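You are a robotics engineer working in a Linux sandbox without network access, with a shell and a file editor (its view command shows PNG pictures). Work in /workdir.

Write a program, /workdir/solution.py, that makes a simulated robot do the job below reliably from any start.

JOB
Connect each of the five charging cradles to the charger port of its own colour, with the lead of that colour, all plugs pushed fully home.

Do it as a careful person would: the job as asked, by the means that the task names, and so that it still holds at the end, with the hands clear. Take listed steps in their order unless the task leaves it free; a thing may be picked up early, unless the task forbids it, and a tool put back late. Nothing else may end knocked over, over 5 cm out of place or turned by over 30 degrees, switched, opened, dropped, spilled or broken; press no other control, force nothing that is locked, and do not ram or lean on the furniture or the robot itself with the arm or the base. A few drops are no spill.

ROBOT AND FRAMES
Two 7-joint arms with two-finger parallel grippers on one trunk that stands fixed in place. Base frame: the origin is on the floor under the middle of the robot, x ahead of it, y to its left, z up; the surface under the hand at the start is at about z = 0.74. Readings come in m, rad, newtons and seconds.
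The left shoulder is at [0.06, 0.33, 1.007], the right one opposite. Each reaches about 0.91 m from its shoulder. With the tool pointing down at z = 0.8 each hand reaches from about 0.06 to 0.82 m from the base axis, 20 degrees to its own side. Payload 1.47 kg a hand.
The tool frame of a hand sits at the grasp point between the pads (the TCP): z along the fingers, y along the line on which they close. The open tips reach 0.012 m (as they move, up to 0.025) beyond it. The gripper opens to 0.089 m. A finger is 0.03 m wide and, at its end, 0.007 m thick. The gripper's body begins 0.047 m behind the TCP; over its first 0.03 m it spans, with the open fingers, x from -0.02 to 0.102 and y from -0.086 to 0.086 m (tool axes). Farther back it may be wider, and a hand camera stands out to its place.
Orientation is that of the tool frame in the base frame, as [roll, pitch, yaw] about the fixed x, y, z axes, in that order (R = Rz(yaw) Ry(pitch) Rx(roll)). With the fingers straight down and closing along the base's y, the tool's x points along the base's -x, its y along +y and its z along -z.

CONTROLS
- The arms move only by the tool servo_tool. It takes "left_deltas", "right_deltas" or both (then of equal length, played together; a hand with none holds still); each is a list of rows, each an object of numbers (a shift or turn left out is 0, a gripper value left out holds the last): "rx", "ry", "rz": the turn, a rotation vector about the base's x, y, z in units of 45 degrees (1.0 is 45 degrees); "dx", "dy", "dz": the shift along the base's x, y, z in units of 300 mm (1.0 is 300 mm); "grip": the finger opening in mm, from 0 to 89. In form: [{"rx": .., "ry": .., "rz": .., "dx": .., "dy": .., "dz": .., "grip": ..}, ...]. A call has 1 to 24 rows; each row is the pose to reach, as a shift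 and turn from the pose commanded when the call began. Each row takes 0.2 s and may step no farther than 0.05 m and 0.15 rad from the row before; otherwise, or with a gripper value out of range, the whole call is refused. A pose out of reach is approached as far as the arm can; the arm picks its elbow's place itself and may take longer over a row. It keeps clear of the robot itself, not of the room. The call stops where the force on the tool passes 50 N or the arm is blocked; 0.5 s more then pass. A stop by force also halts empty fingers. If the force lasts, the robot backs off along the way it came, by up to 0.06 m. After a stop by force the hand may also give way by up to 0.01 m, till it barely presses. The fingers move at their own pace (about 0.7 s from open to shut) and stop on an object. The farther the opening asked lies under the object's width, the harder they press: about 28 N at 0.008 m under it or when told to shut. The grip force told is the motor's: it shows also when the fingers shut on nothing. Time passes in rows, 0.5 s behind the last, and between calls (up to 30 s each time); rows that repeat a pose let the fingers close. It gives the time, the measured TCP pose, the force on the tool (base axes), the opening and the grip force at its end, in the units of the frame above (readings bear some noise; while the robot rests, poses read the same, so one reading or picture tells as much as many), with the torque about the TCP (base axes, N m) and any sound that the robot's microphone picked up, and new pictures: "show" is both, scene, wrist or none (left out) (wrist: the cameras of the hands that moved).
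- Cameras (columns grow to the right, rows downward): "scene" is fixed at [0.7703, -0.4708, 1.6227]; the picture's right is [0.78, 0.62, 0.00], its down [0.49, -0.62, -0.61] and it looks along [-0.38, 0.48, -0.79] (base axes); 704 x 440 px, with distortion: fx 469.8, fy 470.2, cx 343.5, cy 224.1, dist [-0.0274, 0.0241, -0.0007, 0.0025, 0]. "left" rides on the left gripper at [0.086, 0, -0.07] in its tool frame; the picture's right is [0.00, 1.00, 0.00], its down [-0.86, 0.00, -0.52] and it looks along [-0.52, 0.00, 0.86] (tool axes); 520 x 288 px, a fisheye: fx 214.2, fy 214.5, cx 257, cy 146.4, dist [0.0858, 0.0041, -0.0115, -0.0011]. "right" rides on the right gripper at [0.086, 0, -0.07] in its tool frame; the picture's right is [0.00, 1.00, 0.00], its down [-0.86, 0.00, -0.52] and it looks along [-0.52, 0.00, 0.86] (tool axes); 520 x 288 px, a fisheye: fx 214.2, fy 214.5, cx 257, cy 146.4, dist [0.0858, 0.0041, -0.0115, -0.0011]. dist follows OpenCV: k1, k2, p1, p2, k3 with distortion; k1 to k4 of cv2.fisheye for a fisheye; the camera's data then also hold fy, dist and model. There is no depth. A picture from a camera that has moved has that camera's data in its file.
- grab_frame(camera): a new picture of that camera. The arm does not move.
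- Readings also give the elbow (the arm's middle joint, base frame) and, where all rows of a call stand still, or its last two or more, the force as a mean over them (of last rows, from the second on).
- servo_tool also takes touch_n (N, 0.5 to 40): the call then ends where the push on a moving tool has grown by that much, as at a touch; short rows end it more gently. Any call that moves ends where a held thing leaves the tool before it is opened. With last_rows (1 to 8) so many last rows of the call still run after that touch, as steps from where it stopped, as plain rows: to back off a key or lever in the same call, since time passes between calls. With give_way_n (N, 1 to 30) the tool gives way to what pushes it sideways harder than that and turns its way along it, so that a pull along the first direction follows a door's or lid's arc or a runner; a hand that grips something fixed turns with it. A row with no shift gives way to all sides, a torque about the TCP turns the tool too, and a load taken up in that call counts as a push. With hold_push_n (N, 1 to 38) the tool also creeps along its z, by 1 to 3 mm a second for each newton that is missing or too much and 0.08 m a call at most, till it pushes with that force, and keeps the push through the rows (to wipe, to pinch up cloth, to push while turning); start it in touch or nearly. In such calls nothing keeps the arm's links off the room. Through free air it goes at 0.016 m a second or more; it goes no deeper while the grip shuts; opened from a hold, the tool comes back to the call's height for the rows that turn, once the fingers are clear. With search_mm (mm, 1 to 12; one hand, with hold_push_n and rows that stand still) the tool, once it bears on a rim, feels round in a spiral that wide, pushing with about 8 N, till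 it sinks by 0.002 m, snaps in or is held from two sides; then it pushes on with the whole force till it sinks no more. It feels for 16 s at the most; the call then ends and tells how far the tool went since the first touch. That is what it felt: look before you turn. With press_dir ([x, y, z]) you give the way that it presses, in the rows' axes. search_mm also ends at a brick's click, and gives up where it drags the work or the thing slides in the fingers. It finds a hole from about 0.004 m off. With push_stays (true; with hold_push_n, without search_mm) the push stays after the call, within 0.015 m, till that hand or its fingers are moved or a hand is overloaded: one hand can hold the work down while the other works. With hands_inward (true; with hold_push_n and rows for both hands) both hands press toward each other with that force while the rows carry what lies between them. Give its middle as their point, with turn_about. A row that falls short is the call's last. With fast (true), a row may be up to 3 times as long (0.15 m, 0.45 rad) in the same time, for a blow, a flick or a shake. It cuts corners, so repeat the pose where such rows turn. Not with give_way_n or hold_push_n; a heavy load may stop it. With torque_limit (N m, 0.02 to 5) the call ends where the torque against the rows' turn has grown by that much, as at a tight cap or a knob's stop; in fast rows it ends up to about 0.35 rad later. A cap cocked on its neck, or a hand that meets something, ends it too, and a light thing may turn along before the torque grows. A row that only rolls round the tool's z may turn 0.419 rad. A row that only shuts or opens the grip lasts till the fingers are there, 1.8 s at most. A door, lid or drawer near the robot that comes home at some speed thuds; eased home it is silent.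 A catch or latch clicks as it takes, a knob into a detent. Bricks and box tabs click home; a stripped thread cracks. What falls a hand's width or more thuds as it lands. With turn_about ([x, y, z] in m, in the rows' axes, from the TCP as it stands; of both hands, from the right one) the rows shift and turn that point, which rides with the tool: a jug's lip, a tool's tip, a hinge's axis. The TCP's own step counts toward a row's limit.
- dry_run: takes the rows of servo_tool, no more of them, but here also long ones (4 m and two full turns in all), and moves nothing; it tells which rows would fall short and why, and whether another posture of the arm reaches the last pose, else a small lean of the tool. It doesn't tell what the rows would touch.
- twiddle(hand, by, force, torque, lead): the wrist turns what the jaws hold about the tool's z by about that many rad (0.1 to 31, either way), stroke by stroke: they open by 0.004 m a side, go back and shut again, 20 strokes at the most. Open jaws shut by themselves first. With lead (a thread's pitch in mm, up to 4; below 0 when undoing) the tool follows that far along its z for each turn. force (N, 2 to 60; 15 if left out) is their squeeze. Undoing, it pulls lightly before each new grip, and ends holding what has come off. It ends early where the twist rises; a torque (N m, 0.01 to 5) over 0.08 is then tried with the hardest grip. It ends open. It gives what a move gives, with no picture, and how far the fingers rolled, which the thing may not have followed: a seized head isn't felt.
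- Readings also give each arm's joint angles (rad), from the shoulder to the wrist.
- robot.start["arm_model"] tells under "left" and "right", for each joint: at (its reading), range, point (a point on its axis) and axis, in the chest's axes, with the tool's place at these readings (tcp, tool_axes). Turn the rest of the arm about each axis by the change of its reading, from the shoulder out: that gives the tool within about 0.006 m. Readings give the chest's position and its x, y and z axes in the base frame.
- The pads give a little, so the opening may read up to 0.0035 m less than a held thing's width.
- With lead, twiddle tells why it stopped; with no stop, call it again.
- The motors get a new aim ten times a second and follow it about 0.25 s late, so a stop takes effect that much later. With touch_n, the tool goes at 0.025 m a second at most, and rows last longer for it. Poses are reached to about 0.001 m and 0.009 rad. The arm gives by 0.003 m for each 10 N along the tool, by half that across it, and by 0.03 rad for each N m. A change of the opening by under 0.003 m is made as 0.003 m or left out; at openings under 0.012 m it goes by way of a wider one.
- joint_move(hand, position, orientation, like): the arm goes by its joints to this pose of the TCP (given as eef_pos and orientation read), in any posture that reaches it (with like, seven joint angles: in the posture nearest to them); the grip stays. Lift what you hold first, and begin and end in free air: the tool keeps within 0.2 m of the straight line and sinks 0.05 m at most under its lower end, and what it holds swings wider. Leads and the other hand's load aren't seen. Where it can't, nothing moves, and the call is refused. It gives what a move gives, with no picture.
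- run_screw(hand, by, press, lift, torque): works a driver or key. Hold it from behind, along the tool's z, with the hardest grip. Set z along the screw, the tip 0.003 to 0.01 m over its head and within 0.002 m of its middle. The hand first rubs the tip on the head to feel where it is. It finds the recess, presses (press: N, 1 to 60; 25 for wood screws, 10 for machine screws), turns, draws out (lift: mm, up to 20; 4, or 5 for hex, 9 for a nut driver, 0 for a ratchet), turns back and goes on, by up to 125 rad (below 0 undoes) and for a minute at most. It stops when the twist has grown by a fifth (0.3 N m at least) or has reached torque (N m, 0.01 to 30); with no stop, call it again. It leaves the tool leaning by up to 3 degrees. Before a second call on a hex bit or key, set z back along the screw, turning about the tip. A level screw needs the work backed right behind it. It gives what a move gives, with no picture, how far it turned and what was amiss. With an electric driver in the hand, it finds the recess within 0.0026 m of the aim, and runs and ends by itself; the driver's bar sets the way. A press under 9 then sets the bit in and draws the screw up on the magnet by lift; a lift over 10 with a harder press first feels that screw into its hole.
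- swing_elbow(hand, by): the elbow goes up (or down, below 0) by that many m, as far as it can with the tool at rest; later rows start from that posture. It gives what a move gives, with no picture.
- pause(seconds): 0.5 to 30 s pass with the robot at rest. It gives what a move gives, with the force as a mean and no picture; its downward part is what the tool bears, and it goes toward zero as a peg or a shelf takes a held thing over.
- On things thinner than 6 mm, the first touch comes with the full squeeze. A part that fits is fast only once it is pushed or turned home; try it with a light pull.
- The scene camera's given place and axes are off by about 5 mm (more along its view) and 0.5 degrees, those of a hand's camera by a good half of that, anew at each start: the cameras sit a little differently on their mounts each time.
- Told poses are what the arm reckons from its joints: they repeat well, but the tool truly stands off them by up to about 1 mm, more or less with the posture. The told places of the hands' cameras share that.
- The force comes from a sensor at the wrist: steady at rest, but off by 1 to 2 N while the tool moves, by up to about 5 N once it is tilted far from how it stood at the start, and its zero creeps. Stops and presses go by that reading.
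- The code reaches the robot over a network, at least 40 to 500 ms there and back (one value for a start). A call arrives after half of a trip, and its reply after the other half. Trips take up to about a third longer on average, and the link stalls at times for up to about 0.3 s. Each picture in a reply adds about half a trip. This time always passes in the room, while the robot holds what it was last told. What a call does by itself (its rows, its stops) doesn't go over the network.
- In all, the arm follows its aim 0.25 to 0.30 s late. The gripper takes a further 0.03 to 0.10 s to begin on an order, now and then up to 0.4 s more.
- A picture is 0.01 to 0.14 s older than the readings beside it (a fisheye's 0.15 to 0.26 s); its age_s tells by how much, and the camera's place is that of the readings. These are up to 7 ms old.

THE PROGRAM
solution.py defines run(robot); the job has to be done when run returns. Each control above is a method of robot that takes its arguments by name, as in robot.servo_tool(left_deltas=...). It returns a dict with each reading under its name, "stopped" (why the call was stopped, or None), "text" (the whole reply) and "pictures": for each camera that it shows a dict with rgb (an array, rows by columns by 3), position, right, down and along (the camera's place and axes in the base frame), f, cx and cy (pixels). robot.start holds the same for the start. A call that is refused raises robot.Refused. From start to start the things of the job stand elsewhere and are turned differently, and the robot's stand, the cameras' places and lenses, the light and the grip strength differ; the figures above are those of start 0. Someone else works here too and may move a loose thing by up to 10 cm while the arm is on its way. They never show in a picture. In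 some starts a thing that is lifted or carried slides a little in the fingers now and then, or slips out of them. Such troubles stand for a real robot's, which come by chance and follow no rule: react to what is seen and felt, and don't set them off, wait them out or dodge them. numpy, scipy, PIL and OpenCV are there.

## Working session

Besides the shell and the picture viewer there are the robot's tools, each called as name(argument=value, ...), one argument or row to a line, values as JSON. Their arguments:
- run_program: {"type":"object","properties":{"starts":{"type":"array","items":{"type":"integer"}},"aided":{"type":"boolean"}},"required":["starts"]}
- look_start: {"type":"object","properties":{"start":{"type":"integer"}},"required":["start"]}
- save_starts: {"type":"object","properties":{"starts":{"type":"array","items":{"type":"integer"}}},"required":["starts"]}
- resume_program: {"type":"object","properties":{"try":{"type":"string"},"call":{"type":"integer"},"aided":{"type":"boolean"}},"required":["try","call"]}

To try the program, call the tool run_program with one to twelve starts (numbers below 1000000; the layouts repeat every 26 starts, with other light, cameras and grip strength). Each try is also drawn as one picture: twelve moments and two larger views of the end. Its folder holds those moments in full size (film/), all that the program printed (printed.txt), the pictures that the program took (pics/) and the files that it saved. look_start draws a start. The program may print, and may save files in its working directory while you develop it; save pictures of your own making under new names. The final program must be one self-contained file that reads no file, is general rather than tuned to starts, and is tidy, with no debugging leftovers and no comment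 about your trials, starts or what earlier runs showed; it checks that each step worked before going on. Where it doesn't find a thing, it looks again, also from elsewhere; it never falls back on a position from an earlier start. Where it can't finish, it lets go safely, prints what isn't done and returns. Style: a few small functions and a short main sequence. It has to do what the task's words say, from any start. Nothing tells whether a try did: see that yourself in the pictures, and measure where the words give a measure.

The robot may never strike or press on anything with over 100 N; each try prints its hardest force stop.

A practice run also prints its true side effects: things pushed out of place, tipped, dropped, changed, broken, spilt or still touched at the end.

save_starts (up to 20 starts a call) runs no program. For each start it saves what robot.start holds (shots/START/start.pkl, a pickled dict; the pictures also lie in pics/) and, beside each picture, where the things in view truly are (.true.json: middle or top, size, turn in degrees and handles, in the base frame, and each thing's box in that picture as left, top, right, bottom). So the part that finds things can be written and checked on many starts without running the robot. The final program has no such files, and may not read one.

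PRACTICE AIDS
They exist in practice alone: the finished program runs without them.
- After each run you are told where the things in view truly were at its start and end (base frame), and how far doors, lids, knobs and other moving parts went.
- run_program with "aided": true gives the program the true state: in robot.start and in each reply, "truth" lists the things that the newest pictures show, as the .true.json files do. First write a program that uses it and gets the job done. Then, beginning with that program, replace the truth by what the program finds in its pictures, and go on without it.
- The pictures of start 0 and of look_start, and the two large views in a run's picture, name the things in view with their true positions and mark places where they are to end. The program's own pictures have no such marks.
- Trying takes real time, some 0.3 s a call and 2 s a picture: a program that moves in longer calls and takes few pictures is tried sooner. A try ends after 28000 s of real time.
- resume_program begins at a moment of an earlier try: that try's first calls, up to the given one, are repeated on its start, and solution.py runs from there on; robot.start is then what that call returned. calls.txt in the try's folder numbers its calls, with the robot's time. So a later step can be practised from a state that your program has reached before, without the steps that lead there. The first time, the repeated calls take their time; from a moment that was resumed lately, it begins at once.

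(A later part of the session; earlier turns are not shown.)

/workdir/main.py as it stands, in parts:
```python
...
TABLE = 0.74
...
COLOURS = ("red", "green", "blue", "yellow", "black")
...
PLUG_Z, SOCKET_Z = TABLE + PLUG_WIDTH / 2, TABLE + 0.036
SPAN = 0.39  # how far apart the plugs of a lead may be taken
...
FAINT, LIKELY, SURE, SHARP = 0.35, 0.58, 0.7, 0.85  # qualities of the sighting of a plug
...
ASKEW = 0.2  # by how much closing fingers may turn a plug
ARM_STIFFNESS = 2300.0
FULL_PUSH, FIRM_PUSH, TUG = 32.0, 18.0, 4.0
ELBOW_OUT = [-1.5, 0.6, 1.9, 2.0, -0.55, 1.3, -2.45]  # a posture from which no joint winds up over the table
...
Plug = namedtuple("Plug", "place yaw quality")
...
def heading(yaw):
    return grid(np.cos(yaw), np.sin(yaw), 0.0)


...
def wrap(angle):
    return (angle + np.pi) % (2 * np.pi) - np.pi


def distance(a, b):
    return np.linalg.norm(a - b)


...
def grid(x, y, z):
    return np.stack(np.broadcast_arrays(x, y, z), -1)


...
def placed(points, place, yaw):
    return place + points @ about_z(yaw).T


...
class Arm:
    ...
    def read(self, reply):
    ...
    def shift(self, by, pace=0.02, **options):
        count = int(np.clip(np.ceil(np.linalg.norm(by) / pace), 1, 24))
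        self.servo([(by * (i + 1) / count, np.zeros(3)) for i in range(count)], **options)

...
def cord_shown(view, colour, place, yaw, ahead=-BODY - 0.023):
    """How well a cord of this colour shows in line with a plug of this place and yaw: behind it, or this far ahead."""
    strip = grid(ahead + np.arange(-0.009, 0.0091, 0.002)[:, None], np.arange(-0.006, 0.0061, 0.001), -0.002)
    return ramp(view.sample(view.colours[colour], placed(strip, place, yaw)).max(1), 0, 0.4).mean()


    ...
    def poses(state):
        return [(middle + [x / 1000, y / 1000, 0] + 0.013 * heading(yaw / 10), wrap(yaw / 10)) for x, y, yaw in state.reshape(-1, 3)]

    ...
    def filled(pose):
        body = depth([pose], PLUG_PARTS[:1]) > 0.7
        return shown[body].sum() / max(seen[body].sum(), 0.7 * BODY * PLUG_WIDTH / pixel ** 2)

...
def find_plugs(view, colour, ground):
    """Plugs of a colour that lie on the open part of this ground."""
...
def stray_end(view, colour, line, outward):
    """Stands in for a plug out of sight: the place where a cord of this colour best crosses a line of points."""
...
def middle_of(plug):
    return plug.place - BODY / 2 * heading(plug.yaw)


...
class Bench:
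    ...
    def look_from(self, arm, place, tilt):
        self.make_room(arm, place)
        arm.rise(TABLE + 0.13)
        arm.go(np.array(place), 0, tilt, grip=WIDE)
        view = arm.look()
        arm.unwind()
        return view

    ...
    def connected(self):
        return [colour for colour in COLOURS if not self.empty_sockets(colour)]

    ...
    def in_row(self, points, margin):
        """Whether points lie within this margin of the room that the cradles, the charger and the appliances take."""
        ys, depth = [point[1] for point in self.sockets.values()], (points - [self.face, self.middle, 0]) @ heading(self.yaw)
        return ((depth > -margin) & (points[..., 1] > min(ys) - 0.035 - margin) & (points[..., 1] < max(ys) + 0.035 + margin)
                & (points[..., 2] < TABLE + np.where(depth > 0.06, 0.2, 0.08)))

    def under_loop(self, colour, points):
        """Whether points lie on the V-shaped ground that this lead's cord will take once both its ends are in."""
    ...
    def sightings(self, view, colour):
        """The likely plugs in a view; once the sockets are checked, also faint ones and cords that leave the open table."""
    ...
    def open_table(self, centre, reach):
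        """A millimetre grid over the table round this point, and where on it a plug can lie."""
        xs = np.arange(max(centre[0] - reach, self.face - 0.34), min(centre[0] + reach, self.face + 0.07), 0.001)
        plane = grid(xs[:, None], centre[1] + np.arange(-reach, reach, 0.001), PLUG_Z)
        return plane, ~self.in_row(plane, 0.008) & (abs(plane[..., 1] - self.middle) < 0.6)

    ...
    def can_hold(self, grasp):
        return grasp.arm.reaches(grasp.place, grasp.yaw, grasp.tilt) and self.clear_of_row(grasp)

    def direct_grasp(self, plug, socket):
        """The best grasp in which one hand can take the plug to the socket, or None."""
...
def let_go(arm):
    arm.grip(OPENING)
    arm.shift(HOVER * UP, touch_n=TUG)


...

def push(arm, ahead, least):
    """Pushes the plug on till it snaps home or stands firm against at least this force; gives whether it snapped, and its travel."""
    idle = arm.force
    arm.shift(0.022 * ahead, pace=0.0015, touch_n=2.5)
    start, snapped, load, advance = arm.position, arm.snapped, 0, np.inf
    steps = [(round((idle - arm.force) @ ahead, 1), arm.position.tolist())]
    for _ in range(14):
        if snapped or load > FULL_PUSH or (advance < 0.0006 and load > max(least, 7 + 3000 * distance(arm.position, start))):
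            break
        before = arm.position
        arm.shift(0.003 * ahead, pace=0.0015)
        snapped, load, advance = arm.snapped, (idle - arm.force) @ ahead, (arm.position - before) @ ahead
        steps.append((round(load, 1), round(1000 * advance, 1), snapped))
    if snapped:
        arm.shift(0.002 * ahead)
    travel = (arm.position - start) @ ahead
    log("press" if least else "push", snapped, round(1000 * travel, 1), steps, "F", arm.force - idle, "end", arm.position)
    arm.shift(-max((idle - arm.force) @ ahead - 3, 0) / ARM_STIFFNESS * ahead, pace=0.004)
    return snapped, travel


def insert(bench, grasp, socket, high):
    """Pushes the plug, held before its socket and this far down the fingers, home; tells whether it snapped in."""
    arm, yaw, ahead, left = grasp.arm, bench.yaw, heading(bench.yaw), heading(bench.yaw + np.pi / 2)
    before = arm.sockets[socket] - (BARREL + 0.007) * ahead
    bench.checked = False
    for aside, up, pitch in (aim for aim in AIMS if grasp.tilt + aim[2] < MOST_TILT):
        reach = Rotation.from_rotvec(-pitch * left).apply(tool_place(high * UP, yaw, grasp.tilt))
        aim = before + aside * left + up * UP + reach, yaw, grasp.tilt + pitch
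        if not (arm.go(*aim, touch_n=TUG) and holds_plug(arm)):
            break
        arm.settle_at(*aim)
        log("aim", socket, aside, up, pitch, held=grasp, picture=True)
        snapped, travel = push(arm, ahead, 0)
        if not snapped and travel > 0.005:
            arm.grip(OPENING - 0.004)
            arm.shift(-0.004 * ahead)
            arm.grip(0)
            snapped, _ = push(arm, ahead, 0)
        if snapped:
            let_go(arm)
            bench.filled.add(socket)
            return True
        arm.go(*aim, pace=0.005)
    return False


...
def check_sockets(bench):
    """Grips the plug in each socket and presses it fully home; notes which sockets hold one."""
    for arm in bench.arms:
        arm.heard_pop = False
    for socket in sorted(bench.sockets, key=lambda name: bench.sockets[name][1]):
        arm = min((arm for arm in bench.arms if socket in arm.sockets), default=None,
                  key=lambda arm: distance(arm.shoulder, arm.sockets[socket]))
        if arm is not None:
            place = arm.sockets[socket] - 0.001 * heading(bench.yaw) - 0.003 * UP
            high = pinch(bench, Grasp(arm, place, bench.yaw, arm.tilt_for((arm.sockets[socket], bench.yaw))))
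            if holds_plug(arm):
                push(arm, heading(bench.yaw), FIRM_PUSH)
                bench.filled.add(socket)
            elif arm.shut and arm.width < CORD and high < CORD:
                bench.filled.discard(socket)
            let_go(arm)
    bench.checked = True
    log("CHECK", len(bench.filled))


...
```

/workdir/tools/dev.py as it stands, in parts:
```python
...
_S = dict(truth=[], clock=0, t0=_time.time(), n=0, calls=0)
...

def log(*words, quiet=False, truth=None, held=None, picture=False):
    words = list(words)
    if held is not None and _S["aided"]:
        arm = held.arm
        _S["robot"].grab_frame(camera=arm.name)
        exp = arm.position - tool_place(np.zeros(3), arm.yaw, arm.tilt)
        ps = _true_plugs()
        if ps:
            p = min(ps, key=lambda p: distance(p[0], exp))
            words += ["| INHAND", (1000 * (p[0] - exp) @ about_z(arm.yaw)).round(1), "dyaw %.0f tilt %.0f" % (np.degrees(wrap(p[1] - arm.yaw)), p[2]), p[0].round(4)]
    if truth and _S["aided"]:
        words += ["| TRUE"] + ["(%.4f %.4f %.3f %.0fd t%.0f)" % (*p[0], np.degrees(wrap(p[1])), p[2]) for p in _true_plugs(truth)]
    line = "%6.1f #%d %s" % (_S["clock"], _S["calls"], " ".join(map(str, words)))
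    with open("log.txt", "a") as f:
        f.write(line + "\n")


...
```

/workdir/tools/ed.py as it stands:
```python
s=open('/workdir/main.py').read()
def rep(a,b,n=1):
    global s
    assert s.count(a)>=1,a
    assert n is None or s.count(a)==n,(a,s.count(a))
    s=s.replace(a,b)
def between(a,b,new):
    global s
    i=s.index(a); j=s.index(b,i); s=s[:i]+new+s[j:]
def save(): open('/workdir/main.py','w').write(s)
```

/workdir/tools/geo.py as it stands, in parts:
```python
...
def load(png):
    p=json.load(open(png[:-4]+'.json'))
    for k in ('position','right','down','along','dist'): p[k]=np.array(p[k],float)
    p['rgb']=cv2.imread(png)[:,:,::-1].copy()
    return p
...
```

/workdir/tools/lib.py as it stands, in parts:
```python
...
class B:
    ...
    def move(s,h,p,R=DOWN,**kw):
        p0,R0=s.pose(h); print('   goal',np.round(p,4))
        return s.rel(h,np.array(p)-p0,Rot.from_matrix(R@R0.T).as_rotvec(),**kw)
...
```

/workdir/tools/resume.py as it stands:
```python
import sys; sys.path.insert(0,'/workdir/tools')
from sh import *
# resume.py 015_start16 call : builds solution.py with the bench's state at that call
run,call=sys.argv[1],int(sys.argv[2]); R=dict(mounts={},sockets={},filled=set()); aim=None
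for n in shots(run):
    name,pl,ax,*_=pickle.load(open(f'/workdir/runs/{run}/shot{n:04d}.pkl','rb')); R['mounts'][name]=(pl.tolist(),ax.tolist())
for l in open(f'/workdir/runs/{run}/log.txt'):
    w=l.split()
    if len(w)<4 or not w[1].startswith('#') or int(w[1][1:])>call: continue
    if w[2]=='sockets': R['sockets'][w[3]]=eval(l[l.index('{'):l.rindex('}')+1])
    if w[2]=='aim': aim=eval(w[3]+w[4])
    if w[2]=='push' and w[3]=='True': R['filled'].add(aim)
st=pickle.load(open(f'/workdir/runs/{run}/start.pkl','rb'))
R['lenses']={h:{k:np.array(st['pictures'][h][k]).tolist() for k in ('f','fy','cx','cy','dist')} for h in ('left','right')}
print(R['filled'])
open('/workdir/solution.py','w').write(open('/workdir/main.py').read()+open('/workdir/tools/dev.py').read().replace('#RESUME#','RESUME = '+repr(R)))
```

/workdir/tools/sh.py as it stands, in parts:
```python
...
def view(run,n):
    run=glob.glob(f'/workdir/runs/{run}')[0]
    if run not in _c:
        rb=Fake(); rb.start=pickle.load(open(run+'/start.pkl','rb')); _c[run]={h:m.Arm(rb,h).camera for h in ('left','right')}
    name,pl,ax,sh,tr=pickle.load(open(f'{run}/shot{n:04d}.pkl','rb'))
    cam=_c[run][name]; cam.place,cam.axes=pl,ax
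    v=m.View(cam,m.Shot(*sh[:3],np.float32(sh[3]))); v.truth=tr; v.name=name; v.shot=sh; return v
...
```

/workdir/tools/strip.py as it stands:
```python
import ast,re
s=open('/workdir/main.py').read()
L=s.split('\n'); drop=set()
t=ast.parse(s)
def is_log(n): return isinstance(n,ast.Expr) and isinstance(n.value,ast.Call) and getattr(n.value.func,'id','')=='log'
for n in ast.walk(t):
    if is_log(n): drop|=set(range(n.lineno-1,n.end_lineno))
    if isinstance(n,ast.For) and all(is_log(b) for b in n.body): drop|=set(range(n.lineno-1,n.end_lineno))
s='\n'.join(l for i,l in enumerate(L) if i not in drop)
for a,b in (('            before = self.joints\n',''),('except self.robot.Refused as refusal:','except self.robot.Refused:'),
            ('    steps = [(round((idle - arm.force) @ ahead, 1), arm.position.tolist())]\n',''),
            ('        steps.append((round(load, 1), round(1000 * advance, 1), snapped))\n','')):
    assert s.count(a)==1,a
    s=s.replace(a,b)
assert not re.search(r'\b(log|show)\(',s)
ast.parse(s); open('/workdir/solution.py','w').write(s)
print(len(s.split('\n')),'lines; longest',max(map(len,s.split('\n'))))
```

```bash
cd /workdir; python - <<'E'
import sys; sys.path.insert(0,'tools')
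import ed
ed.rep('''sorted(bench.arms, key=lambda arm: -arm.side * arm.position[1]):''','''sorted(bench.arms, key=lambda arm: arm.side * arm.position[1]):''')
ed.rep('''                self.views.append(self.look_from(arm, [max(self.face - back, 0.4), self.middle + arm.side * aside, TABLE + height], 0))
''','''                place = [max(self.face - back, 0.4), self.middle + arm.side * aside, TABLE + height]
                self.views.append(self.look_from(arm, place, 0))
''')
ed.between('''    def sightings(self, view, colour):''','''    def open_table(''','''    def sightings(self, view, colour):
        """The likely plugs in a view; once the sockets are checked, also faint ones and cords that leave the open table."""
        def doubted(plug):
            misses = sum(name == colour and distance(place, plug.place) < 0.03 for name, place in self.misses)
            return plug._replace(quality=plug.quality - 0.2 * misses)

        ground, seated = self.open_table(view.position, 0.4), self.seated(colour)
        plugs = [plug for plug in find_plugs(view, colour, ground) if not self.in_row(middle_of(plug), 0)]
        for back, outward in ((0.315, np.pi), (0.02, 0.0)) if self.checked else ():
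            line = grid(self.face - back, view.position[1] + np.arange(-0.3, 0.3, 0.001), PLUG_Z)
            line = np.array([point for point in line if all(distance(point, end) > 0.08 for end in seated)])
            plugs.append(stray_end(view, colour, line, outward))
        plugs = [doubted(plug) for plug in plugs
                 if plug.quality > FAINT and all(distance(plug.place, end) < SPAN + 0.08 for end in seated)]
        return [plug for plug in plugs if self.checked or plug.quality > LIKELY]

''')
ed.rep('''        return poses(min(fits, key=lambda fit: fit.cost - 4e-5 / pixel ** 2 * cord_shown(view, colour, *poses(fit.x)[0])).x)
''','''        return poses(min(fits, key=lambda fit: fit.cost - 4e-5 / pixel ** 2 * cord_shown(view, colour, *poses(fit.x)[0])).x)
''')
ed.rep('''        return [(middle + [x / 1000, y / 1000, 0] + 0.013 * heading(yaw / 10), wrap(yaw / 10)) for x, y, yaw in state.reshape(-1, 3)]
''','''        return [(middle + [x / 1000, y / 1000, 0] + 0.013 * heading(yaw / 10), wrap(yaw / 10))
                for x, y, yaw in state.reshape(-1, 3)]
''')
ed.rep('''        loops = [self.under_loop(colour, plane + [0.03, 0, 0]) for colour in COLOURS if colour in (move.room_for, *self.connected())]
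''','''        loops = [self.under_loop(colour, plane + [0.03, 0, 0]) for colour in COLOURS
                 if colour in (move.room_for, *self.connected())]
''')
ed.rep('''            if self.can_hold(grasp._replace(place=place, yaw=hand_yaw)) and (
                    move.room_for or all(self.direct_grasp(Plug(spot + [0.025, y, 0], yaw, 1), move.socket) for y in (-0.02, 0.02))):
''','''            onward = (self.direct_grasp(Plug(spot + [0.025, y, 0], yaw, 1), move.socket) for y in (-0.02, 0.02))
            if self.can_hold(grasp._replace(place=place, yaw=hand_yaw)) and (move.room_for or all(onward)):
''')
ed.rep('''            cord = stray_end(view, move.colour, placed(grid(0, np.arange(-0.03, 0.03, 0.001), 0), guess.place, guess.yaw), guess.yaw)
''','''            across = placed(grid(0, np.arange(-0.03, 0.03, 0.001), 0), guess.place, guess.yaw)
            cord = stray_end(view, move.colour, across, guess.yaw)
''')
ed.rep('''    """Pushes the plug on till it snaps home or stands firm against at least this force; gives whether it snapped, and its travel."""
''','''    """Pushes the plug on till it snaps home or stands firm against at least this force; gives snap and travel."""
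''')
ed.rep('''"""Connects each charging cradle to the charger port of its colour with the lead of that colour.

''','''"""Connects each charging cradle to the charger port of its colour with the lead of that colour.

The hand cameras measure the row of sockets.  Then, move by move, the program finds the loose plugs, frees or
shifts one where need be, and pushes it in till it snaps.  At last it grips each plug once more and presses it home.

''')
ed.save()
E
python tools/strip.py; python -c "import solution"; python - <<'E'
import ast,re
s=open('/workdir/solution.py').read(); t=ast.parse(s)
names=[n.name for n in ast.walk(t) if isinstance(n,(ast.FunctionDef,ast.ClassDef))]
names+=[x.id for n in t.body if isinstance(n,ast.Assign) for x in ast.walk(n.targets[0]) if isinstance(x,ast.Name)]
print([n for n in names if len(re.findall(r'\b'+n+r'\b',s))<2])
for f in ast.walk(t):
    if isinstance(f,ast.FunctionDef):
        st={x.id for x in ast.walk(f) if isinstance(x,ast.Name) and isinstance(x.ctx,ast.Store)}|{a.arg for a in f.args.args}
        ld={x.id for x in ast.walk(f) if isinstance(x,ast.Name) and isinstance(x.ctx,ast.Load)}
        if st-ld-{'_'}: print(f.name,st-ld)
E
grep -n '#' solution.py | grep -v -- '-----' | cut -c1-170; cp main.py tools/main_v9.py
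```

```text
1098 lines; longest 132
['run']
21:TINTS = ((1.08, 0.34, 0.47), (0.26, 1.01, 0.73), (0.26, 0.65, 2.11), (1.31, 1.4, 0.38))  # RGB over the table's
25:SPAN = 0.39  # how far apart the plugs of a lead may be taken
27:PROTRUSION = 0.005  # of a held plug's body beyond the fingers
28:BY_BARREL, BY_BODY, BY_CORD = -0.018, PROTRUSION + FINGER_HALF, 0.06  # how far behind a plug's face the fingers hold
33:FAINT, LIKELY, SURE, SHARP = 0.35, 0.58, 0.7, 0.85  # qualities of the sighting of a plug
34:ROW_MARGINS = (0.002, -0.02)  # round the generous outline of the hand: the usual one, and a last resort
36:ASKEW = 0.2  # by how much closing fingers may turn a plug
39:ELBOW_OUT = [-1.5, 0.6, 1.9, 2.0, -0.55, 1.3, -2.45]  # a posture from which no joint winds up over the table
41:        (0, 0, 0.55), (0, -0.0044, 0))  # corrections to try at a socket: sideways, upward, nose up
```

run_program(
  starts=[300,301,302,303,304,305,306,307,308,309,310,311],
)

```text
start 300: the program ran to its end; ended at 1099 s after 707 calls; force stops 0; side effects: none; picture: runs/027_start300/film.png
truly, at the start (base frame, m): red lead middle [0.447, 0.109, 0.742]; red plug middle [0.542, 0.19, 0.746], turned -60.0 degrees; red plug middle [0.566, 0.149, 0.746], turned -60.0 degrees; blue lead middle [0.436, -0.341, 0.742]; blue plug middle [0.548, -0.283, 0.746], turned -73.0 degrees; blue plug middle [0.562, -0.329, 0.746], turned -73.0 degrees; green lead middle [0.454, -0.028, 0.743]; green plug middle [0.561, 0.042, 0.746], turned -61.0 degrees; green plug middle [0.571, 0.002, 0.746], turned -64.0 degrees; yellow lead middle [0.495, 0.289, 0.742]; yellow plug middle [0.607, 0.344, 0.746], turned -75.0 degrees; yellow plug middle [0.62, 0.298, 0.746],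 turned -75.0 degrees; black lead middle [0.468, -0.113, 0.742]; black plug middle [0.593, -0.123, 0.746], turned -98.0 degrees; black plug middle [0.58, -0.168, 0.746], turned -106.0 degrees; candle lighter middle [0.756, -0.11, 0.832], turned -90.0 degrees
truly, at the end (base frame, m): red lead middle [0.56, 0.243, 0.757]; red plug middle [0.65, 0.4, 0.776], turned -90.0 degrees; red plug middle [0.65, 0.086, 0.776], turned -90.0 degrees; blue lead middle [0.554, 0.158, 0.759]; blue plug middle [0.65, 0.305, 0.776], turned -90.0 degrees; blue plug middle [0.65, 0.014, 0.776], turned -90.0 degrees; green lead middle [0.543, 0.095, 0.754]; green plug middle [0.65, 0.21, 0.776], turned -90.0 degrees; green plug middle [0.65, -0.022, 0.776], turned -90.0 degrees; yellow lead middle [0.542, 0.008, 0.758]; yellow plug middle [0.65, 0.122, 0.776], turned -90.0 degrees; yellow plug middle [0.65, -0.11, 0.776], turned -90.0 degrees; black lead middle [0.547, -0.077, 0.756]; black plug middle [0.65, 0.05, 0.776], turned -90.0 degrees; black plug middle [0.65, -0.205, 0.776], turned -90.0 degrees; nutmeg grinder middle [0.756, 0.305, 0.818], turned -90.0 degrees

start 301: the program ran to its end; ended at 1288 s after 743 calls; force stops 0; side effects: none; picture: runs/027_start301/film.png
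truly, at the start (base frame, m): red lead middle [0.356, 0.154, 0.743]; red plug middle [0.484, 0.136, 0.746], turned -110.0 degrees; red plug middle [0.465, 0.1, 0.746], turned -106.0 degrees; blue lead middle [0.369, -0.36, 0.742]; blue plug middle [0.477, -0.295, 0.746], turned -70.0 degrees; blue plug middle [0.493, -0.341, 0.746], turned -70.0 degrees; green lead middle [0.427, 0.119, 0.742]; green plug middle [0.554, 0.099, 0.746], turned -111.0 degrees; green plug middle [0.531, 0.056, 0.746], turned -107.0 degrees; yellow lead middle [0.418, 0.335, 0.742]; yellow plug middle [0.536, 0.377, 0.746], turned -82.0 degrees; yellow plug middle [0.543, 0.33, 0.746], turned -82.0 degrees; black lead middle [0.429, -0.083, 0.742]; black plug middle [0.553, -0.106, 0.746], turned -112.0 degrees; black plug middle [0.535, -0.15, 0.746], turned -112.0 degrees; nutmeg grinder middle [0.706, 0.255, 0.818], turned -90.0 degrees
truly, at the end (base frame, m): red lead middle [0.511, 0.192, 0.757]; red plug middle [0.6, 0.35, 0.776], turned -90.0 degrees; red plug middle [0.6, 0.036, 0.776], turned -90.0 degrees; blue lead middle [0.504, 0.108, 0.758]; blue plug middle [0.6, 0.255, 0.776], turned -90.0 degrees; blue plug middle [0.6, -0.036, 0.776], turned -90.0 degrees; green lead middle [0.493, 0.043, 0.755]; green plug middle [0.6, 0.16, 0.776], turned -90.0 degrees; green plug middle [0.6, -0.072, 0.776], turned -90.0 degrees; yellow lead middle [0.491, -0.041, 0.757]; yellow plug middle [0.6, 0.072, 0.775], turned -90.0 degrees; yellow plug middle [0.6, -0.16, 0.776], turned -90.0 degrees; black lead middle [0.497, -0.127, 0.756]; black plug middle [0.6, 0.0, 0.776], turned -90.0 degrees; black plug middle [0.6, -0.255, 0.776], turned -90.0 degrees; nutmeg grinder middle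 [0.706, 0.255, 0.818], turned -90.0 degrees

start 302: the program ran to its end; ended at 1340 s after 787 calls; force stops 0; side effects: none; picture: runs/027_start302/film.png
truly, at the start (base frame, m): red lead middle [0.452, 0.176, 0.742]; red plug middle [0.571, 0.135, 0.746], turned -120.0 degrees; red plug middle [0.547, 0.093, 0.746], turned -120.0 degrees; blue lead middle [0.385, -0.229, 0.742]; blue plug middle [0.501, -0.276, 0.746], turned -123.0 degrees; blue plug middle [0.475, -0.317, 0.746], turned -123.0 degrees; green lead middle [0.444, -0.068, 0.744]; green plug middle [0.54, 0.01, 0.746], turned -66.0 degrees; green plug middle [0.565, -0.032, 0.746], turned -62.0 degrees; yellow lead middle [0.443, 0.28, 0.742]; yellow plug middle [0.561, 0.322, 0.746], turned -82.0 degrees; yellow plug middle [0.568, 0.274, 0.746], turned -82.0 degrees; black lead middle [0.427, -0.098, 0.743]; black plug middle [0.548, -0.127, 0.746], turned -114.0 degrees; black plug middle [0.529, -0.171, 0.746], turned -110.0 degrees; candle lighter middle [0.756, -0.21, 0.832], turned -90.0 degrees
truly, at the end (base frame, m): red lead middle [0.561, 0.143, 0.757]; red plug middle [0.65, 0.3, 0.776], turned -89.0 degrees; red plug middle [0.65, -0.014, 0.776], turned -90.0 degrees; blue lead middle [0.555, 0.057, 0.759]; blue plug middle [0.65, 0.205, 0.776], turned -90.0 degrees; blue plug middle [0.65, -0.086, 0.776], turned -89.0 degrees; green lead middle [0.595, -0.049, 0.767]; green plug middle [0.65, 0.11, 0.776], turned -89.0 degrees; green plug middle [0.65, -0.122, 0.776], turned -90.0 degrees; yellow lead middle [0.541, -0.093, 0.759]; yellow plug middle [0.65, 0.022, 0.776], turned -89.0 degrees; yellow plug middle [0.65, -0.21, 0.776],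 turned -90.0 degrees; black lead middle [0.596, -0.146, 0.767]; black plug middle [0.65, -0.05, 0.776], turned -90.0 degrees; black plug middle [0.65, -0.305, 0.776], turned -91.0 degrees; honey stirrer middle [0.756, -0.305, 0.831], turned -90.0 degrees

start 303: the program ran to its end; ended at 1125 s after 702 calls; force stops 0; side effects: none; picture: runs/027_start303/film.png
truly, at the start (base frame, m): red lead middle [0.432, 0.165, 0.742]; red plug middle [0.551, 0.126, 0.746], turned -120.0 degrees; red plug middle [0.528, 0.084, 0.746], turned -120.0 degrees; blue lead middle [0.504, -0.321, 0.742]; blue plug middle [0.616, -0.377, 0.746], turned -128.0 degrees; blue plug middle [0.587, -0.415, 0.746], turned -128.0 degrees; green lead middle [0.495, -0.037, 0.742]; green plug middle [0.62, -0.028, 0.746], turned -97.0 degrees; green plug middle [0.614, -0.076, 0.746], turned -97.0 degrees; yellow lead middle [0.414, 0.268, 0.742]; yellow plug middle [0.528, 0.32, 0.746], turned -75.0 degrees; yellow plug middle [0.54, 0.274, 0.746], turned -76.0 degrees; black lead middle [0.407, -0.126, 0.742]; black plug middle [0.527, -0.092, 0.746], turned -85.0 degrees; black plug middle [0.532, -0.14, 0.746], turned -85.0 degrees
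truly, at the end (base frame, m): red lead middle [0.571, 0.147, 0.761]; red plug middle [0.65, 0.3, 0.776], turned -90.0 degrees; red plug middle [0.65, -0.014, 0.776], turned -90.0 degrees; blue lead middle [0.553, 0.058, 0.761]; blue plug middle [0.65, 0.205, 0.776], turned -89.0 degrees; blue plug middle [0.65, -0.086, 0.776], turned -90.0 degrees; green lead middle [0.543, -0.007, 0.755]; green plug middle [0.65, 0.11, 0.776], turned -90.0 degrees; green plug middle [0.65, -0.122, 0.776], turned -90.0 degrees; yellow lead middle [0.542, -0.092, 0.757]; yellow plug middle [0.65, 0.022, 0.776], turned -90.0 degrees; yellow plug middle [0.65, -0.21, 0.776], turned -90.0 degrees; black lead middle [0.547, -0.177, 0.755]; black plug middle [0.65, -0.05, 0.776], turned -90.0 degrees; black plug middle [0.65, -0.305, 0.776], turned -90.0 degrees; honey stirrer middle [0.756, -0.305, 0.831], turned -90.0 degrees

start 304: the program ran to its end; ended at 1084 s after 633 calls; force stops 0; side effects: none; picture: runs/027_start304/film.png
truly, at the start (base frame, m): red lead middle [0.487, 0.109, 0.742]; red plug middle [0.58, 0.194, 0.746], turned -58.0 degrees; red plug middle [0.605, 0.153, 0.746], turned -58.0 degrees; blue lead middle [0.479, -0.327, 0.742]; blue plug middle [0.595, -0.279, 0.746], turned -78.0 degrees; blue plug middle [0.604, -0.326, 0.746], turned -79.0 degrees; green lead middle [0.453, -0.059, 0.742]; green plug middle [0.578, -0.057, 0.746], turned -100.0 degrees; green plug middle [0.57, -0.104, 0.746], turned -100.0 degrees; yellow lead middle [0.376, 0.27, 0.742]; yellow plug middle [0.479, 0.342, 0.746], turned -66.0 degrees; yellow plug middle [0.499, 0.298, 0.746], turned -66.0 degrees; black lead middle [0.468, -0.152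, 0.742]; black plug middle [0.591, -0.173, 0.746], turned -110.0 degrees; black plug middle [0.574, -0.218, 0.746], turned -110.0 degrees; electric corkscrew middle [0.756, 0.16, 0.824], turned -90.0 degrees
truly, at the end (base frame, m): red lead middle [0.562, 0.192, 0.757]; red plug middle [0.65, 0.35, 0.776], turned -89.0 degrees; red plug middle [0.65, 0.036, 0.776], turned -89.0 degrees; blue lead middle [0.554, 0.108, 0.759]; blue plug middle [0.65, 0.255, 0.776], turned -89.0 degrees; blue plug middle [0.65, -0.036, 0.776], turned -90.0 degrees; green lead middle [0.543, 0.043, 0.755]; green plug middle [0.65, 0.16, 0.776], turned -89.0 degrees; green plug middle [0.65, -0.072, 0.776], turned -90.0 degrees; yellow lead middle [0.542, -0.044, 0.757]; yellow plug middle [0.65, 0.072, 0.776], turned -89.0 degrees; yellow plug middle [0.65, -0.16, 0.776], turned -90.0 degrees; black lead middle [0.546, -0.128, 0.757]; black plug middle [0.65, 0.0, 0.776], turned -89.0 degrees; black plug middle [0.65, -0.255, 0.776], turned -90.0 degrees; nutmeg grinder middle [0.756, 0.255, 0.818], turned -90.0 degrees

start 305: the program ran to its end; ended at 1124 s after 691 calls; force stops 0; side effects: none; picture: runs/027_start305/film.png
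truly, at the start (base frame, m): red lead middle [0.434, 0.217, 0.742]; red plug middle [0.551, 0.263, 0.746], turned -79.0 degrees; red plug middle [0.56, 0.216, 0.746], turned -79.0 degrees; blue lead middle [0.439, -0.222, 0.742]; blue plug middle [0.564, -0.235, 0.746], turned -107.0 degrees; blue plug middle [0.55, -0.281, 0.746], turned -107.0 degrees; green lead middle [0.488, 0.006, 0.742]; green plug middle [0.605, 0.051, 0.746], turned -80.0 degrees; green plug middle [0.613, 0.003, 0.746], turned -80.0 degrees; yellow lead middle [0.461, 0.443, 0.742]; yellow plug middle [0.586, 0.446, 0.746], turned -100.0 degrees; yellow plug middle [0.578, 0.399, 0.746], turned -100.0 degrees; black lead middle [0.419, -0.083, 0.742]; black plug middle [0.544, -0.098, 0.746], turned -108.0 degrees; black plug middle [0.529, -0.144, 0.746], turned -108.0 degrees; candle lighter middle [0.756, -0.11, 0.832], turned -90.0 degrees
truly, at the end (base frame, m): red lead middle [0.561, 0.243, 0.756]; red plug middle [0.649, 0.4, 0.775], turned -90.0 degrees; red plug middle [0.65, 0.086, 0.776], turned -90.0 degrees; blue lead middle [0.555, 0.158, 0.759]; blue plug middle [0.65, 0.305, 0.776], turned -90.0 degrees; blue plug middle [0.65, 0.014, 0.776], turned -90.0 degrees; green lead middle [0.543, 0.094, 0.753]; green plug middle [0.65, 0.21, 0.776], turned -90.0 degrees; green plug middle [0.65, -0.022, 0.776], turned -90.0 degrees; yellow lead middle [0.541, 0.009, 0.758]; yellow plug middle [0.65, 0.122, 0.776], turned -90.0 degrees; yellow plug middle [0.65, -0.11, 0.775], turned -90.0 degrees; black lead middle [0.547, -0.077, 0.756]; black plug middle [0.65, 0.05, 0.776], turned -90.0 degrees; black plug middle [0.65, -0.205, 0.776], turned -90.0 degrees; nutmeg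 grinder middle [0.756, 0.305, 0.818], turned -90.0 degrees

start 306: the program ran to its end; ended at 1113 s after 698 calls; force stops 0; side effects: none; picture: runs/027_start306/film.png
truly, at the start (base frame, m): red lead middle [0.541, 0.141, 0.742]; red plug middle [0.654, 0.089, 0.746], turned -126.0 degrees; red plug middle [0.627, 0.049, 0.746], turned -126.0 degrees; blue lead middle [0.568, -0.368, 0.742]; blue plug middle [0.693, -0.364, 0.746], turned -99.0 degrees; blue plug middle [0.685, -0.411, 0.746], turned -99.0 degrees; green lead middle [0.493, 0.018, 0.742]; green plug middle [0.615, -0.011, 0.746], turned -115.0 degrees; green plug middle [0.595, -0.055, 0.746], turned -115.0 degrees; yellow lead middle [0.448, 0.234, 0.743]; yellow plug middle [0.574, 0.236, 0.746], turned -100.0 degrees; yellow plug middle [0.565, 0.187, 0.746], turned -103.0 degrees; black lead middle [0.465, -0.269, 0.742]; black plug middle [0.568, -0.198, 0.746], turned -66.0 degrees; black plug middle [0.587, -0.242, 0.746], turned -66.0 degrees; nutmeg grinder middle [0.806, 0.205, 0.818], turned -90.0 degrees
truly, at the end (base frame, m): red lead middle [0.611, 0.142, 0.757]; red plug middle [0.7, 0.3, 0.776], turned -90.0 degrees; red plug middle [0.7, -0.014, 0.776], turned -90.0 degrees; blue lead middle [0.604, 0.059, 0.758]; blue plug middle [0.7, 0.205, 0.775], turned -90.0 degrees; blue plug middle [0.7, -0.086, 0.776], turned -90.0 degrees; green lead middle [0.593, -0.006, 0.754]; green plug middle [0.7, 0.11, 0.776], turned -90.0 degrees; green plug middle [0.7, -0.122, 0.776], turned -90.0 degrees; yellow lead middle [0.591, -0.093, 0.757]; yellow plug middle [0.7, 0.022, 0.776], turned -89.0 degrees; yellow plug middle [0.7, -0.21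, 0.776], turned -90.0 degrees; black lead middle [0.597, -0.177, 0.755]; black plug middle [0.7, -0.05, 0.776], turned -90.0 degrees; black plug middle [0.7, -0.305, 0.776], turned -90.0 degrees; honey stirrer middle [0.806, -0.305, 0.831], turned -90.0 degrees

start 307: the program ran to its end; ended at 1280 s after 694 calls; force stops 0; side effects: none; picture: runs/027_start307/film.png
truly, at the start (base frame, m): red lead middle [0.371, 0.255, 0.742]; red plug middle [0.497, 0.249, 0.746], turned -103.0 degrees; red plug middle [0.486, 0.202, 0.746], turned -103.0 degrees; blue lead middle [0.378, -0.213, 0.742]; blue plug middle [0.496, -0.256, 0.746], turned -121.0 degrees; blue plug middle [0.472, -0.298, 0.746], turned -121.0 degrees; green lead middle [0.4, -0.038, 0.742]; green plug middle [0.517, 0.01, 0.746], turned -81.0 degrees; green plug middle [0.524, -0.037, 0.746], turned -82.0 degrees; yellow lead middle [0.387, 0.358, 0.742]; yellow plug middle [0.512, 0.367, 0.746], turned -97.0 degrees; yellow plug middle [0.507, 0.32, 0.746], turned -97.0 degrees; black lead middle [0.42, -0.081, 0.744]; black plug middle [0.538, -0.089, 0.746], turned -107.0 degrees; black plug middle [0.541, -0.129, 0.746], turned -111.0 degrees; nutmeg grinder middle [0.706, 0.305, 0.818], turned -90.0 degrees
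truly, at the end (base frame, m): red lead middle [0.511, 0.243, 0.758]; red plug middle [0.6, 0.4, 0.776], turned -90.0 degrees; red plug middle [0.6, 0.086, 0.776], turned -90.0 degrees; blue lead middle [0.504, 0.158, 0.758]; blue plug middle [0.6, 0.305, 0.776], turned -90.0 degrees; blue plug middle [0.6, 0.014, 0.776], turned -90.0 degrees; green lead middle [0.493, 0.094, 0.754]; green plug middle [0.6, 0.21, 0.776], turned -90.0 degrees; green plug middle [0.6, -0.022, 0.776], turned -90.0 degrees; yellow lead middle [0.492, 0.008, 0.758]; yellow plug middle [0.6, 0.122, 0.776], turned -90.0 degrees; yellow plug middle [0.6, -0.11, 0.776], turned -90.0 degrees; black lead middle [0.497, -0.077, 0.756]; black plug middle [0.6, 0.05, 0.776], turned -90.0 degrees; black plug middle [0.6, -0.205, 0.776], turned -90.0 degrees; nutmeg grinder middle [0.706, 0.305, 0.818], turned -90.0 degrees

start 308: the program ran to its end; ended at 1249 s after 762 calls; force stops 0; side effects: none; picture: runs/027_start308/film.png
truly, at the start (base frame, m): red lead middle [0.405, 0.223, 0.743]; red plug middle [0.525, 0.232, 0.746], turned -100.0 degrees; red plug middle [0.53, 0.193, 0.746], turned -93.0 degrees; blue lead middle [0.505, -0.353, 0.742]; blue plug middle [0.597, -0.266, 0.746], turned -57.0 degrees; blue plug middle [0.622, -0.307, 0.746], turned -57.0 degrees; green lead middle [0.461, 0.099, 0.742]; green plug middle [0.577, 0.144, 0.746], turned -80.0 degrees; green plug middle [0.586, 0.097, 0.746], turned -80.0 degrees; yellow lead middle [0.479, 0.291, 0.743]; yellow plug middle [0.576, 0.37, 0.746], turned -61.0 degrees; yellow plug middle [0.598, 0.327, 0.746], turned -62.0 degrees; black lead middle [0.484, -0.119, 0.742]; black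 plug middle [0.609, -0.113, 0.746], turned -99.0 degrees; black plug middle [0.602, -0.161, 0.746], turned -99.0 degrees; candle lighter middle [0.756, -0.11, 0.832], turned -90.0 degrees
truly, at the end (base frame, m): red lead middle [0.56, 0.246, 0.757]; red plug middle [0.65, 0.4, 0.776], turned -90.0 degrees; red plug middle [0.65, 0.086, 0.776], turned -90.0 degrees; blue lead middle [0.554, 0.16, 0.758]; blue plug middle [0.65, 0.305, 0.776], turned -90.0 degrees; blue plug middle [0.65, 0.014, 0.776], turned -90.0 degrees; green lead middle [0.543, 0.093, 0.753]; green plug middle [0.65, 0.21, 0.775], turned -90.0 degrees; green plug middle [0.65, -0.022, 0.776], turned -90.0 degrees; yellow lead middle [0.582, -0.022, 0.765]; yellow plug middle [0.65, 0.122, 0.776], turned -90.0 degrees; yellow plug middle [0.65, -0.11, 0.776], turned -161.0 degrees; black lead middle [0.547, -0.077, 0.756]; black plug middle [0.65, 0.05, 0.776], turned -90.0 degrees; black plug middle [0.65, -0.205, 0.776], turned -90.0 degrees; nutmeg grinder middle [0.756, 0.305, 0.818], turned -90.0 degrees

start 309: the program ran to its end; ended at 1106 s after 642 calls; force stops 0; side effects: none; picture: runs/027_start309/film.png
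truly, at the start (base frame, m): red lead middle [0.429, 0.174, 0.743]; red plug middle [0.551, 0.213, 0.746], turned -80.0 degrees; red plug middle [0.552, 0.173, 0.746], turned -84.0 degrees; blue lead middle [0.406, -0.309, 0.742]; blue plug middle [0.514, -0.245, 0.746], turned -70.0 degrees; blue plug middle [0.53, -0.29, 0.746], turned -70.0 degrees; green lead middle [0.442, 0.12, 0.743]; green plug middle [0.568, 0.11, 0.746], turned -103.0 degrees; green plug middle [0.554, 0.064, 0.746], turned -105.0 degrees; yellow lead middle [0.39, 0.344, 0.742]; yellow plug middle [0.516, 0.343, 0.746], turned -102.0 degrees; yellow plug middle [0.506, 0.296, 0.746], turned -102.0 degrees; black lead middle [0.458, -0.11, 0.742]; black plug middle [0.575, -0.156, 0.746], turned -123.0 degrees; black plug middle [0.549, -0.197, 0.746], turned -123.0 degrees; candle lighter middle [0.756, -0.16, 0.832], turned -90.0 degrees
truly, at the end (base frame, m): red lead middle [0.582, 0.191, 0.764]; red plug middle [0.65, 0.036, 0.776], turned -90.0 degrees; red plug middle [0.65, 0.35, 0.776], turned -144.0 degrees; blue lead middle [0.554, 0.108, 0.759]; blue plug middle [0.65, 0.255, 0.776], turned -90.0 degrees; blue plug middle [0.65, -0.036, 0.776], turned -90.0 degrees; green lead middle [0.555, 0.073, 0.754]; green plug middle [0.65, 0.16, 0.776], turned -90.0 degrees; green plug middle [0.65, -0.072, 0.776], turned -91.0 degrees; yellow lead middle [0.542, -0.042, 0.758]; yellow plug middle [0.65, 0.072, 0.776], turned -90.0 degrees; yellow plug middle [0.65, -0.16, 0.776], turned -90.0 degrees; black lead middle [0.547, -0.126, 0.756]; black plug middle [0.65, 0.0, 0.776], turned -90.0 degrees; black plug middle [0.65, -0.255, 0.776], turned -90.0 degrees; nutmeg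 grinder middle [0.756, 0.255, 0.818], turned -90.0 degrees

start 310: the program ran to its end; ended at 1336 s after 760 calls; force stops 0; side effects: none; picture: runs/027_start310/film.png
truly, at the start (base frame, m): red lead middle [0.463, 0.164, 0.745]; red plug middle [0.598, 0.165, 0.746], turned -96.0 degrees; red plug middle [0.568, 0.109, 0.746], turned -97.0 degrees; blue lead middle [0.496, -0.368, 0.742]; blue plug middle [0.62, -0.348, 0.746], turned -92.0 degrees; blue plug middle [0.619, -0.396, 0.746], turned -92.0 degrees; green lead middle [0.444, -0.032, 0.742]; green plug middle [0.56, 0.024, 0.746], turned -72.0 degrees; green plug middle [0.566, -0.023, 0.746], turned -77.0 degrees; yellow lead middle [0.495, 0.169, 0.742]; yellow plug middle [0.589, 0.25, 0.746], turned -67.0 degrees; yellow plug middle [0.616, 0.209, 0.746], turned -61.0 degrees; black lead middle [0.432, -0.095, 0.743]; black plug middle [0.557, -0.076, 0.746], turned -89.0 degrees; black plug middle [0.552, -0.122, 0.746], turned -95.0 degrees; electric corkscrew middle [0.756, 0.16, 0.824], turned -90.0 degrees
truly, at the end (base frame, m): red lead middle [0.572, 0.171, 0.76]; red plug middle [0.65, 0.35, 0.776], turned -90.0 degrees; red plug middle [0.65, 0.036, 0.776], turned -90.0 degrees; blue lead middle [0.554, 0.107, 0.759]; blue plug middle [0.65, 0.255, 0.776], turned -90.0 degrees; blue plug middle [0.65, -0.036, 0.776], turned -90.0 degrees; green lead middle [0.559, 0.022, 0.758]; green plug middle [0.65, 0.16, 0.776], turned -90.0 degrees; green plug middle [0.65, -0.072, 0.776], turned -90.0 degrees; yellow lead middle [0.574, -0.014, 0.766]; yellow plug middle [0.65, 0.072, 0.776], turned -90.0 degrees; yellow plug middle [0.65, -0.16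, 0.776], turned -91.0 degrees; black lead middle [0.547, -0.128, 0.755]; black plug middle [0.65, 0.0, 0.776], turned -90.0 degrees; black plug middle [0.65, -0.255, 0.776], turned -90.0 degrees; nutmeg grinder middle [0.756, 0.255, 0.818], turned -90.0 degrees

start 311: the program ran to its end; ended at 990 s after 647 calls; force stops 0; side effects: none; picture: runs/027_start311/film.png
truly, at the start (base frame, m): red lead middle [0.464, 0.015, 0.742]; red plug middle [0.566, 0.088, 0.746], turned -65.0 degrees; red plug middle [0.586, 0.044, 0.746], turned -66.0 degrees; blue lead middle [0.375, -0.318, 0.742]; blue plug middle [0.5, -0.3, 0.746], turned -93.0 degrees; blue plug middle [0.497, -0.348, 0.746], turned -93.0 degrees; green lead middle [0.455, -0.09, 0.742]; green plug middle [0.57, -0.041, 0.746], turned -78.0 degrees; green plug middle [0.581, -0.088, 0.746], turned -78.0 degrees; yellow lead middle [0.451, 0.317, 0.742]; yellow plug middle [0.571, 0.28, 0.746], turned -118.0 degrees; yellow plug middle [0.548, 0.238, 0.746], turned -118.0 degrees; black lead middle [0.454, -0.26, 0.742]; black plug middle [0.579, -0.255, 0.746], turned -99.0 degrees; black plug middle [0.572, -0.302, 0.746], turned -99.0 degrees; honey stirrer middle [0.756, -0.355, 0.831], turned -90.0 degrees
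truly, at the end (base frame, m): red lead middle [0.561, 0.091, 0.757]; red plug middle [0.65, 0.25, 0.776], turned -89.0 degrees; red plug middle [0.65, -0.064, 0.776], turned -90.0 degrees; blue lead middle [0.554, 0.008, 0.758]; blue plug middle [0.65, 0.155, 0.776], turned -89.0 degrees; blue plug middle [0.65, -0.136, 0.776], turned -90.0 degrees; green lead middle [0.543, -0.056, 0.755]; green plug middle [0.65, 0.06, 0.776], turned -89.0 degrees; green plug middle [0.65, -0.172, 0.776], turned -90.0 degrees; yellow lead middle [0.542, -0.143, 0.758]; yellow plug middle [0.65, -0.028, 0.776], turned -90.0 degrees; yellow plug middle [0.65, -0.26, 0.776], turned -90.0 degrees; black lead middle [0.547, -0.228, 0.755]; black plug middle [0.65, -0.1, 0.776], turned -90.0 degrees; black plug middle [0.65, -0.355, 0.776], turned -90.0 degrees; honey stirrer middle [0.756, -0.355, 0.831], turned -90.0 degrees
```

```bash
cd /workdir; cat runs/027*/printed.txt | sort | uniq -c | head; cat > /tmp/seat.py <<'E'
import glob,pickle,collections,numpy as np
C=collections.Counter(); ex=None
for d in sorted(glob.glob('/workdir/runs/02[346]_*')):
    last={}
    chk=[int(l.split()[1][1:]) for l in open(d+'/log.txt') if ' press ' in l]
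    for f in sorted(glob.glob(d+'/shot*.pkl')):
        if int(f[-8:-4])>chk[0]: break
        for t in pickle.load(open(f,'rb'))[4] or []:
            if t['name'].endswith('plug') and abs(t['centre'][2]-0.776)<0.003:
                last[t['name'],round(t['centre'][1],2)]=t; ex=t
    for t in last.values():
        x=t['centre'][0]; C[round((x+0.025)%0.05-0.025,4),t['centre'][2],round(t['tilt'])]+=1
print(ex)
for k in sorted(C): print(k,C[k])
E
python /tmp/seat.py; tail -22 runs/027_start305/calls.txt | tr '\n' ';'
```

```text
{'name': 'black plug', 'centre': [0.6, -0.255, 0.776], 'size': [0.012, 0.012, 0.046], 'yaw': -90.0, 'tilt': 90, 'foot_top_z': [0.77, 0.782]}
(-0.004, 0.776, 90) 1
(-0.003, 0.776, 89) 1
(-0.002, 0.776, 89) 1
(-0.002, 0.776, 90) 4
(-0.001, 0.775, 92) 3
(-0.001, 0.775, 94) 1
(-0.001, 0.776, 89) 5
(-0.001, 0.776, 90) 6
(-0.001, 0.776, 91) 2
(-0.001, 0.777, 87) 2
(-0.001, 0.777, 88) 3
(-0.0, 0.775, 92) 4
(-0.0, 0.776, 89) 18
(-0.0, 0.776, 90) 216
(-0.0, 0.776, 91) 15
(0.0, 0.776, 92) 2
(-0.0, 0.777, 88) 1
670 1093.4 s servo_tool;671 1094.4 s servo_tool;672 1097.4 s servo_tool;673 1099.4 s servo_tool;674 1101.7 s servo_tool;675 1102.8 s pause;676 1104.5 s servo_tool;677 1105.5 s servo_tool;678 1106.6 s servo_tool;679 1107.6 s servo_tool;680 1108.6 s servo_tool;681 1109.7 s servo_tool;682 1110.7 s servo_tool;683 1111.8 s servo_tool;684 1112.8 s servo_tool;685 1113.8 s servo_tool;686 1115.2 s servo_tool;687 1116.3 s servo_tool;688 1119.3 s servo_tool;689 1120.6 s servo_tool;690 1121.8 s servo_tool;691 1123.6 s servo_tool;
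```

```bash
cd /workdir; python - <<'E'
import sys; sys.path.insert(0,'tools')
import ed
ed.between('''def push(arm, ahead, least):''','''def insert(''','''def push(arm, ahead, least):
    """Pushes the plug on till it snaps home or stands firm against at least this force; gives snap and travel.

    Each step yields to the side load of the last, so that the push stays straight; at the end the arm's spring is let off.
    """
    def press(by):
        force = arm.force - idle
        shifts.append(by * ahead + (force - (force @ ahead) * ahead) / SIDE_STIFFNESS)
        arm.shift(shifts[-1], pace=0.0015)
        steps.append(((arm.force - idle).round(1).tolist(), round(1000 * (arm.position - start) @ ahead, 1)))

    idle = arm.force
    arm.shift(0.022 * ahead, pace=0.0015, touch_n=2.5)
    start, snapped, shifts, load, advance = arm.position, arm.snapped, [], 0, np.inf
    steps = []
    for _ in range(14):
        if snapped or load > FULL_PUSH or (advance < 0.0006 and load > max(least, 7 + 3000 * distance(arm.position, start))):
            break
        before = arm.position
        press(0.003)
        snapped, load, advance = arm.snapped, (idle - arm.force) @ ahead, (arm.position - before) @ ahead
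    press(0.002 * snapped)
    travel = arm.position - start
    log("press" if least else "push", snapped, round(1000 * travel @ ahead, 1), steps, "F", arm.force - idle, "end", arm.position)
    arm.shift(0.85 * (travel - np.sum(shifts, 0)), pace=0.004)
    log("eased", arm.force - idle, 1000 * (arm.position - start - travel))
    return snapped, travel @ ahead


''')
ed.rep('ARM_STIFFNESS = 2300.0\n','SIDE_STIFFNESS = 4000.0\n')
ed.rep('''                bench.filled.discard(socket)
            let_go(arm)
''','''                bench.filled.discard(socket)
            let_go(arm)
            log("seat", socket, seat=(arm, arm.sockets[socket]))
''')
ed.save()
d=open('tools/dev.py').read()
d=d.replace('held=None, picture=False):\n    words = list(words)\n','''held=None, picture=False, seat=None):
    words = list(words)
    if seat is not None and _S["aided"]:
        _S["robot"].grab_frame(camera=seat[0].name)
        words += [(t["centre"], t["tilt"]) for t in _S["truth"] if t["name"].endswith("plug") and distance(np.array(t["centre"]), seat[1]) < 0.025]
''')
open('tools/dev.py','w').write(d)
s=open('tools/strip.py').read()
s=s.replace('''    steps = [(round((idle - arm.force) @ ahead, 1), arm.position.tolist())]\\n''','''    steps = []\\n''').replace('''        steps.append((round(load, 1), round(1000 * advance, 1), snapped))\\n''','''        steps.append(((arm.force - idle).round(1).tolist(), round(1000 * (arm.position - start) @ ahead, 1)))\\n''')
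open('tools/strip.py','w').write(s)
E
python tools/strip.py; python tools/resume.py 026_start220 1036
```

```text
1105 lines; longest 132
{('red', 'port'), ('yellow', 'port'), ('green', 'port'), ('black', 'cradle'), ('blue', 'port'), ('yellow', 'cradle'), ('green', 'cradle'), ('blue', 'cradle'), ('red', 'cradle'), ('black', 'port')}
```

resume_program(
  try="026_start220",
  call=1036,
  aided=true,
)

```text
start 220: the program ran to its end; ended at 1782 s after 174 calls; force stops 0; side effects: none; picture: runs/028_start220/film.png
truly, at the start (base frame, m): red lead middle [0.416, 0.158, 0.744]; red plug middle [0.527, 0.191, 0.746], turned -97.0 degrees; red plug middle [0.549, 0.144, 0.746], turned -87.0 degrees; blue lead middle [0.445, -0.223, 0.742]; blue plug middle [0.566, -0.256, 0.746], turned -117.0 degrees; blue plug middle [0.544, -0.299, 0.746], turned -118.0 degrees; green lead middle [0.402, 0.13, 0.743]; green plug middle [0.525, 0.103, 0.746], turned -116.0 degrees; green plug middle [0.504, 0.058, 0.746], turned -106.0 degrees; yellow lead middle [0.455, 0.289, 0.742]; yellow plug middle [0.541, 0.38, 0.746], turned -55.0 degrees; yellow plug middle [0.569, 0.341, 0.746], turned -55.0 degrees; black lead middle [0.341, -0.152, 0.743]; black plug middle [0.467, -0.101, 0.746], turned -74.0 degrees; black plug middle [0.448, -0.131, 0.746], turned -62.0 degrees; electric corkscrew middle [0.706, 0.16, 0.824], turned -90.0 degrees
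truly, at the end (base frame, m): red lead middle [0.552, 0.17, 0.769]; red plug middle [0.6, 0.35, 0.776], turned -89.0 degrees; red plug middle [0.6, 0.036, 0.776], turned -90.0 degrees; blue lead middle [0.537, 0.101, 0.771]; blue plug middle [0.599, 0.255, 0.777], turned 3.0 degrees; blue plug middle [0.6, -0.036, 0.776], turned 90.0 degrees; green lead middle [0.548, 0.073, 0.768]; green plug middle [0.6, 0.16, 0.776], turned -90.0 degrees; green plug middle [0.6, -0.072, 0.776], turned -91.0 degrees; yellow lead middle [0.527, -0.048, 0.777]; yellow plug middle [0.6, -0.16, 0.776], turned -90.0 degrees; yellow plug middle [0.6, 0.072, 0.776], turned -90.0 degrees; black lead middle [0.516, -0.13, 0.759]; black plug middle [0.6, -0.255, 0.776], turned -90.0 degrees; black plug middle [0.6, 0.0, 0.776], turned -90.0 degrees; nutmeg grinder middle [0.706, 0.255, 0.818], turned -90.0 degrees
clock 1782 wall 854 calls 174
```

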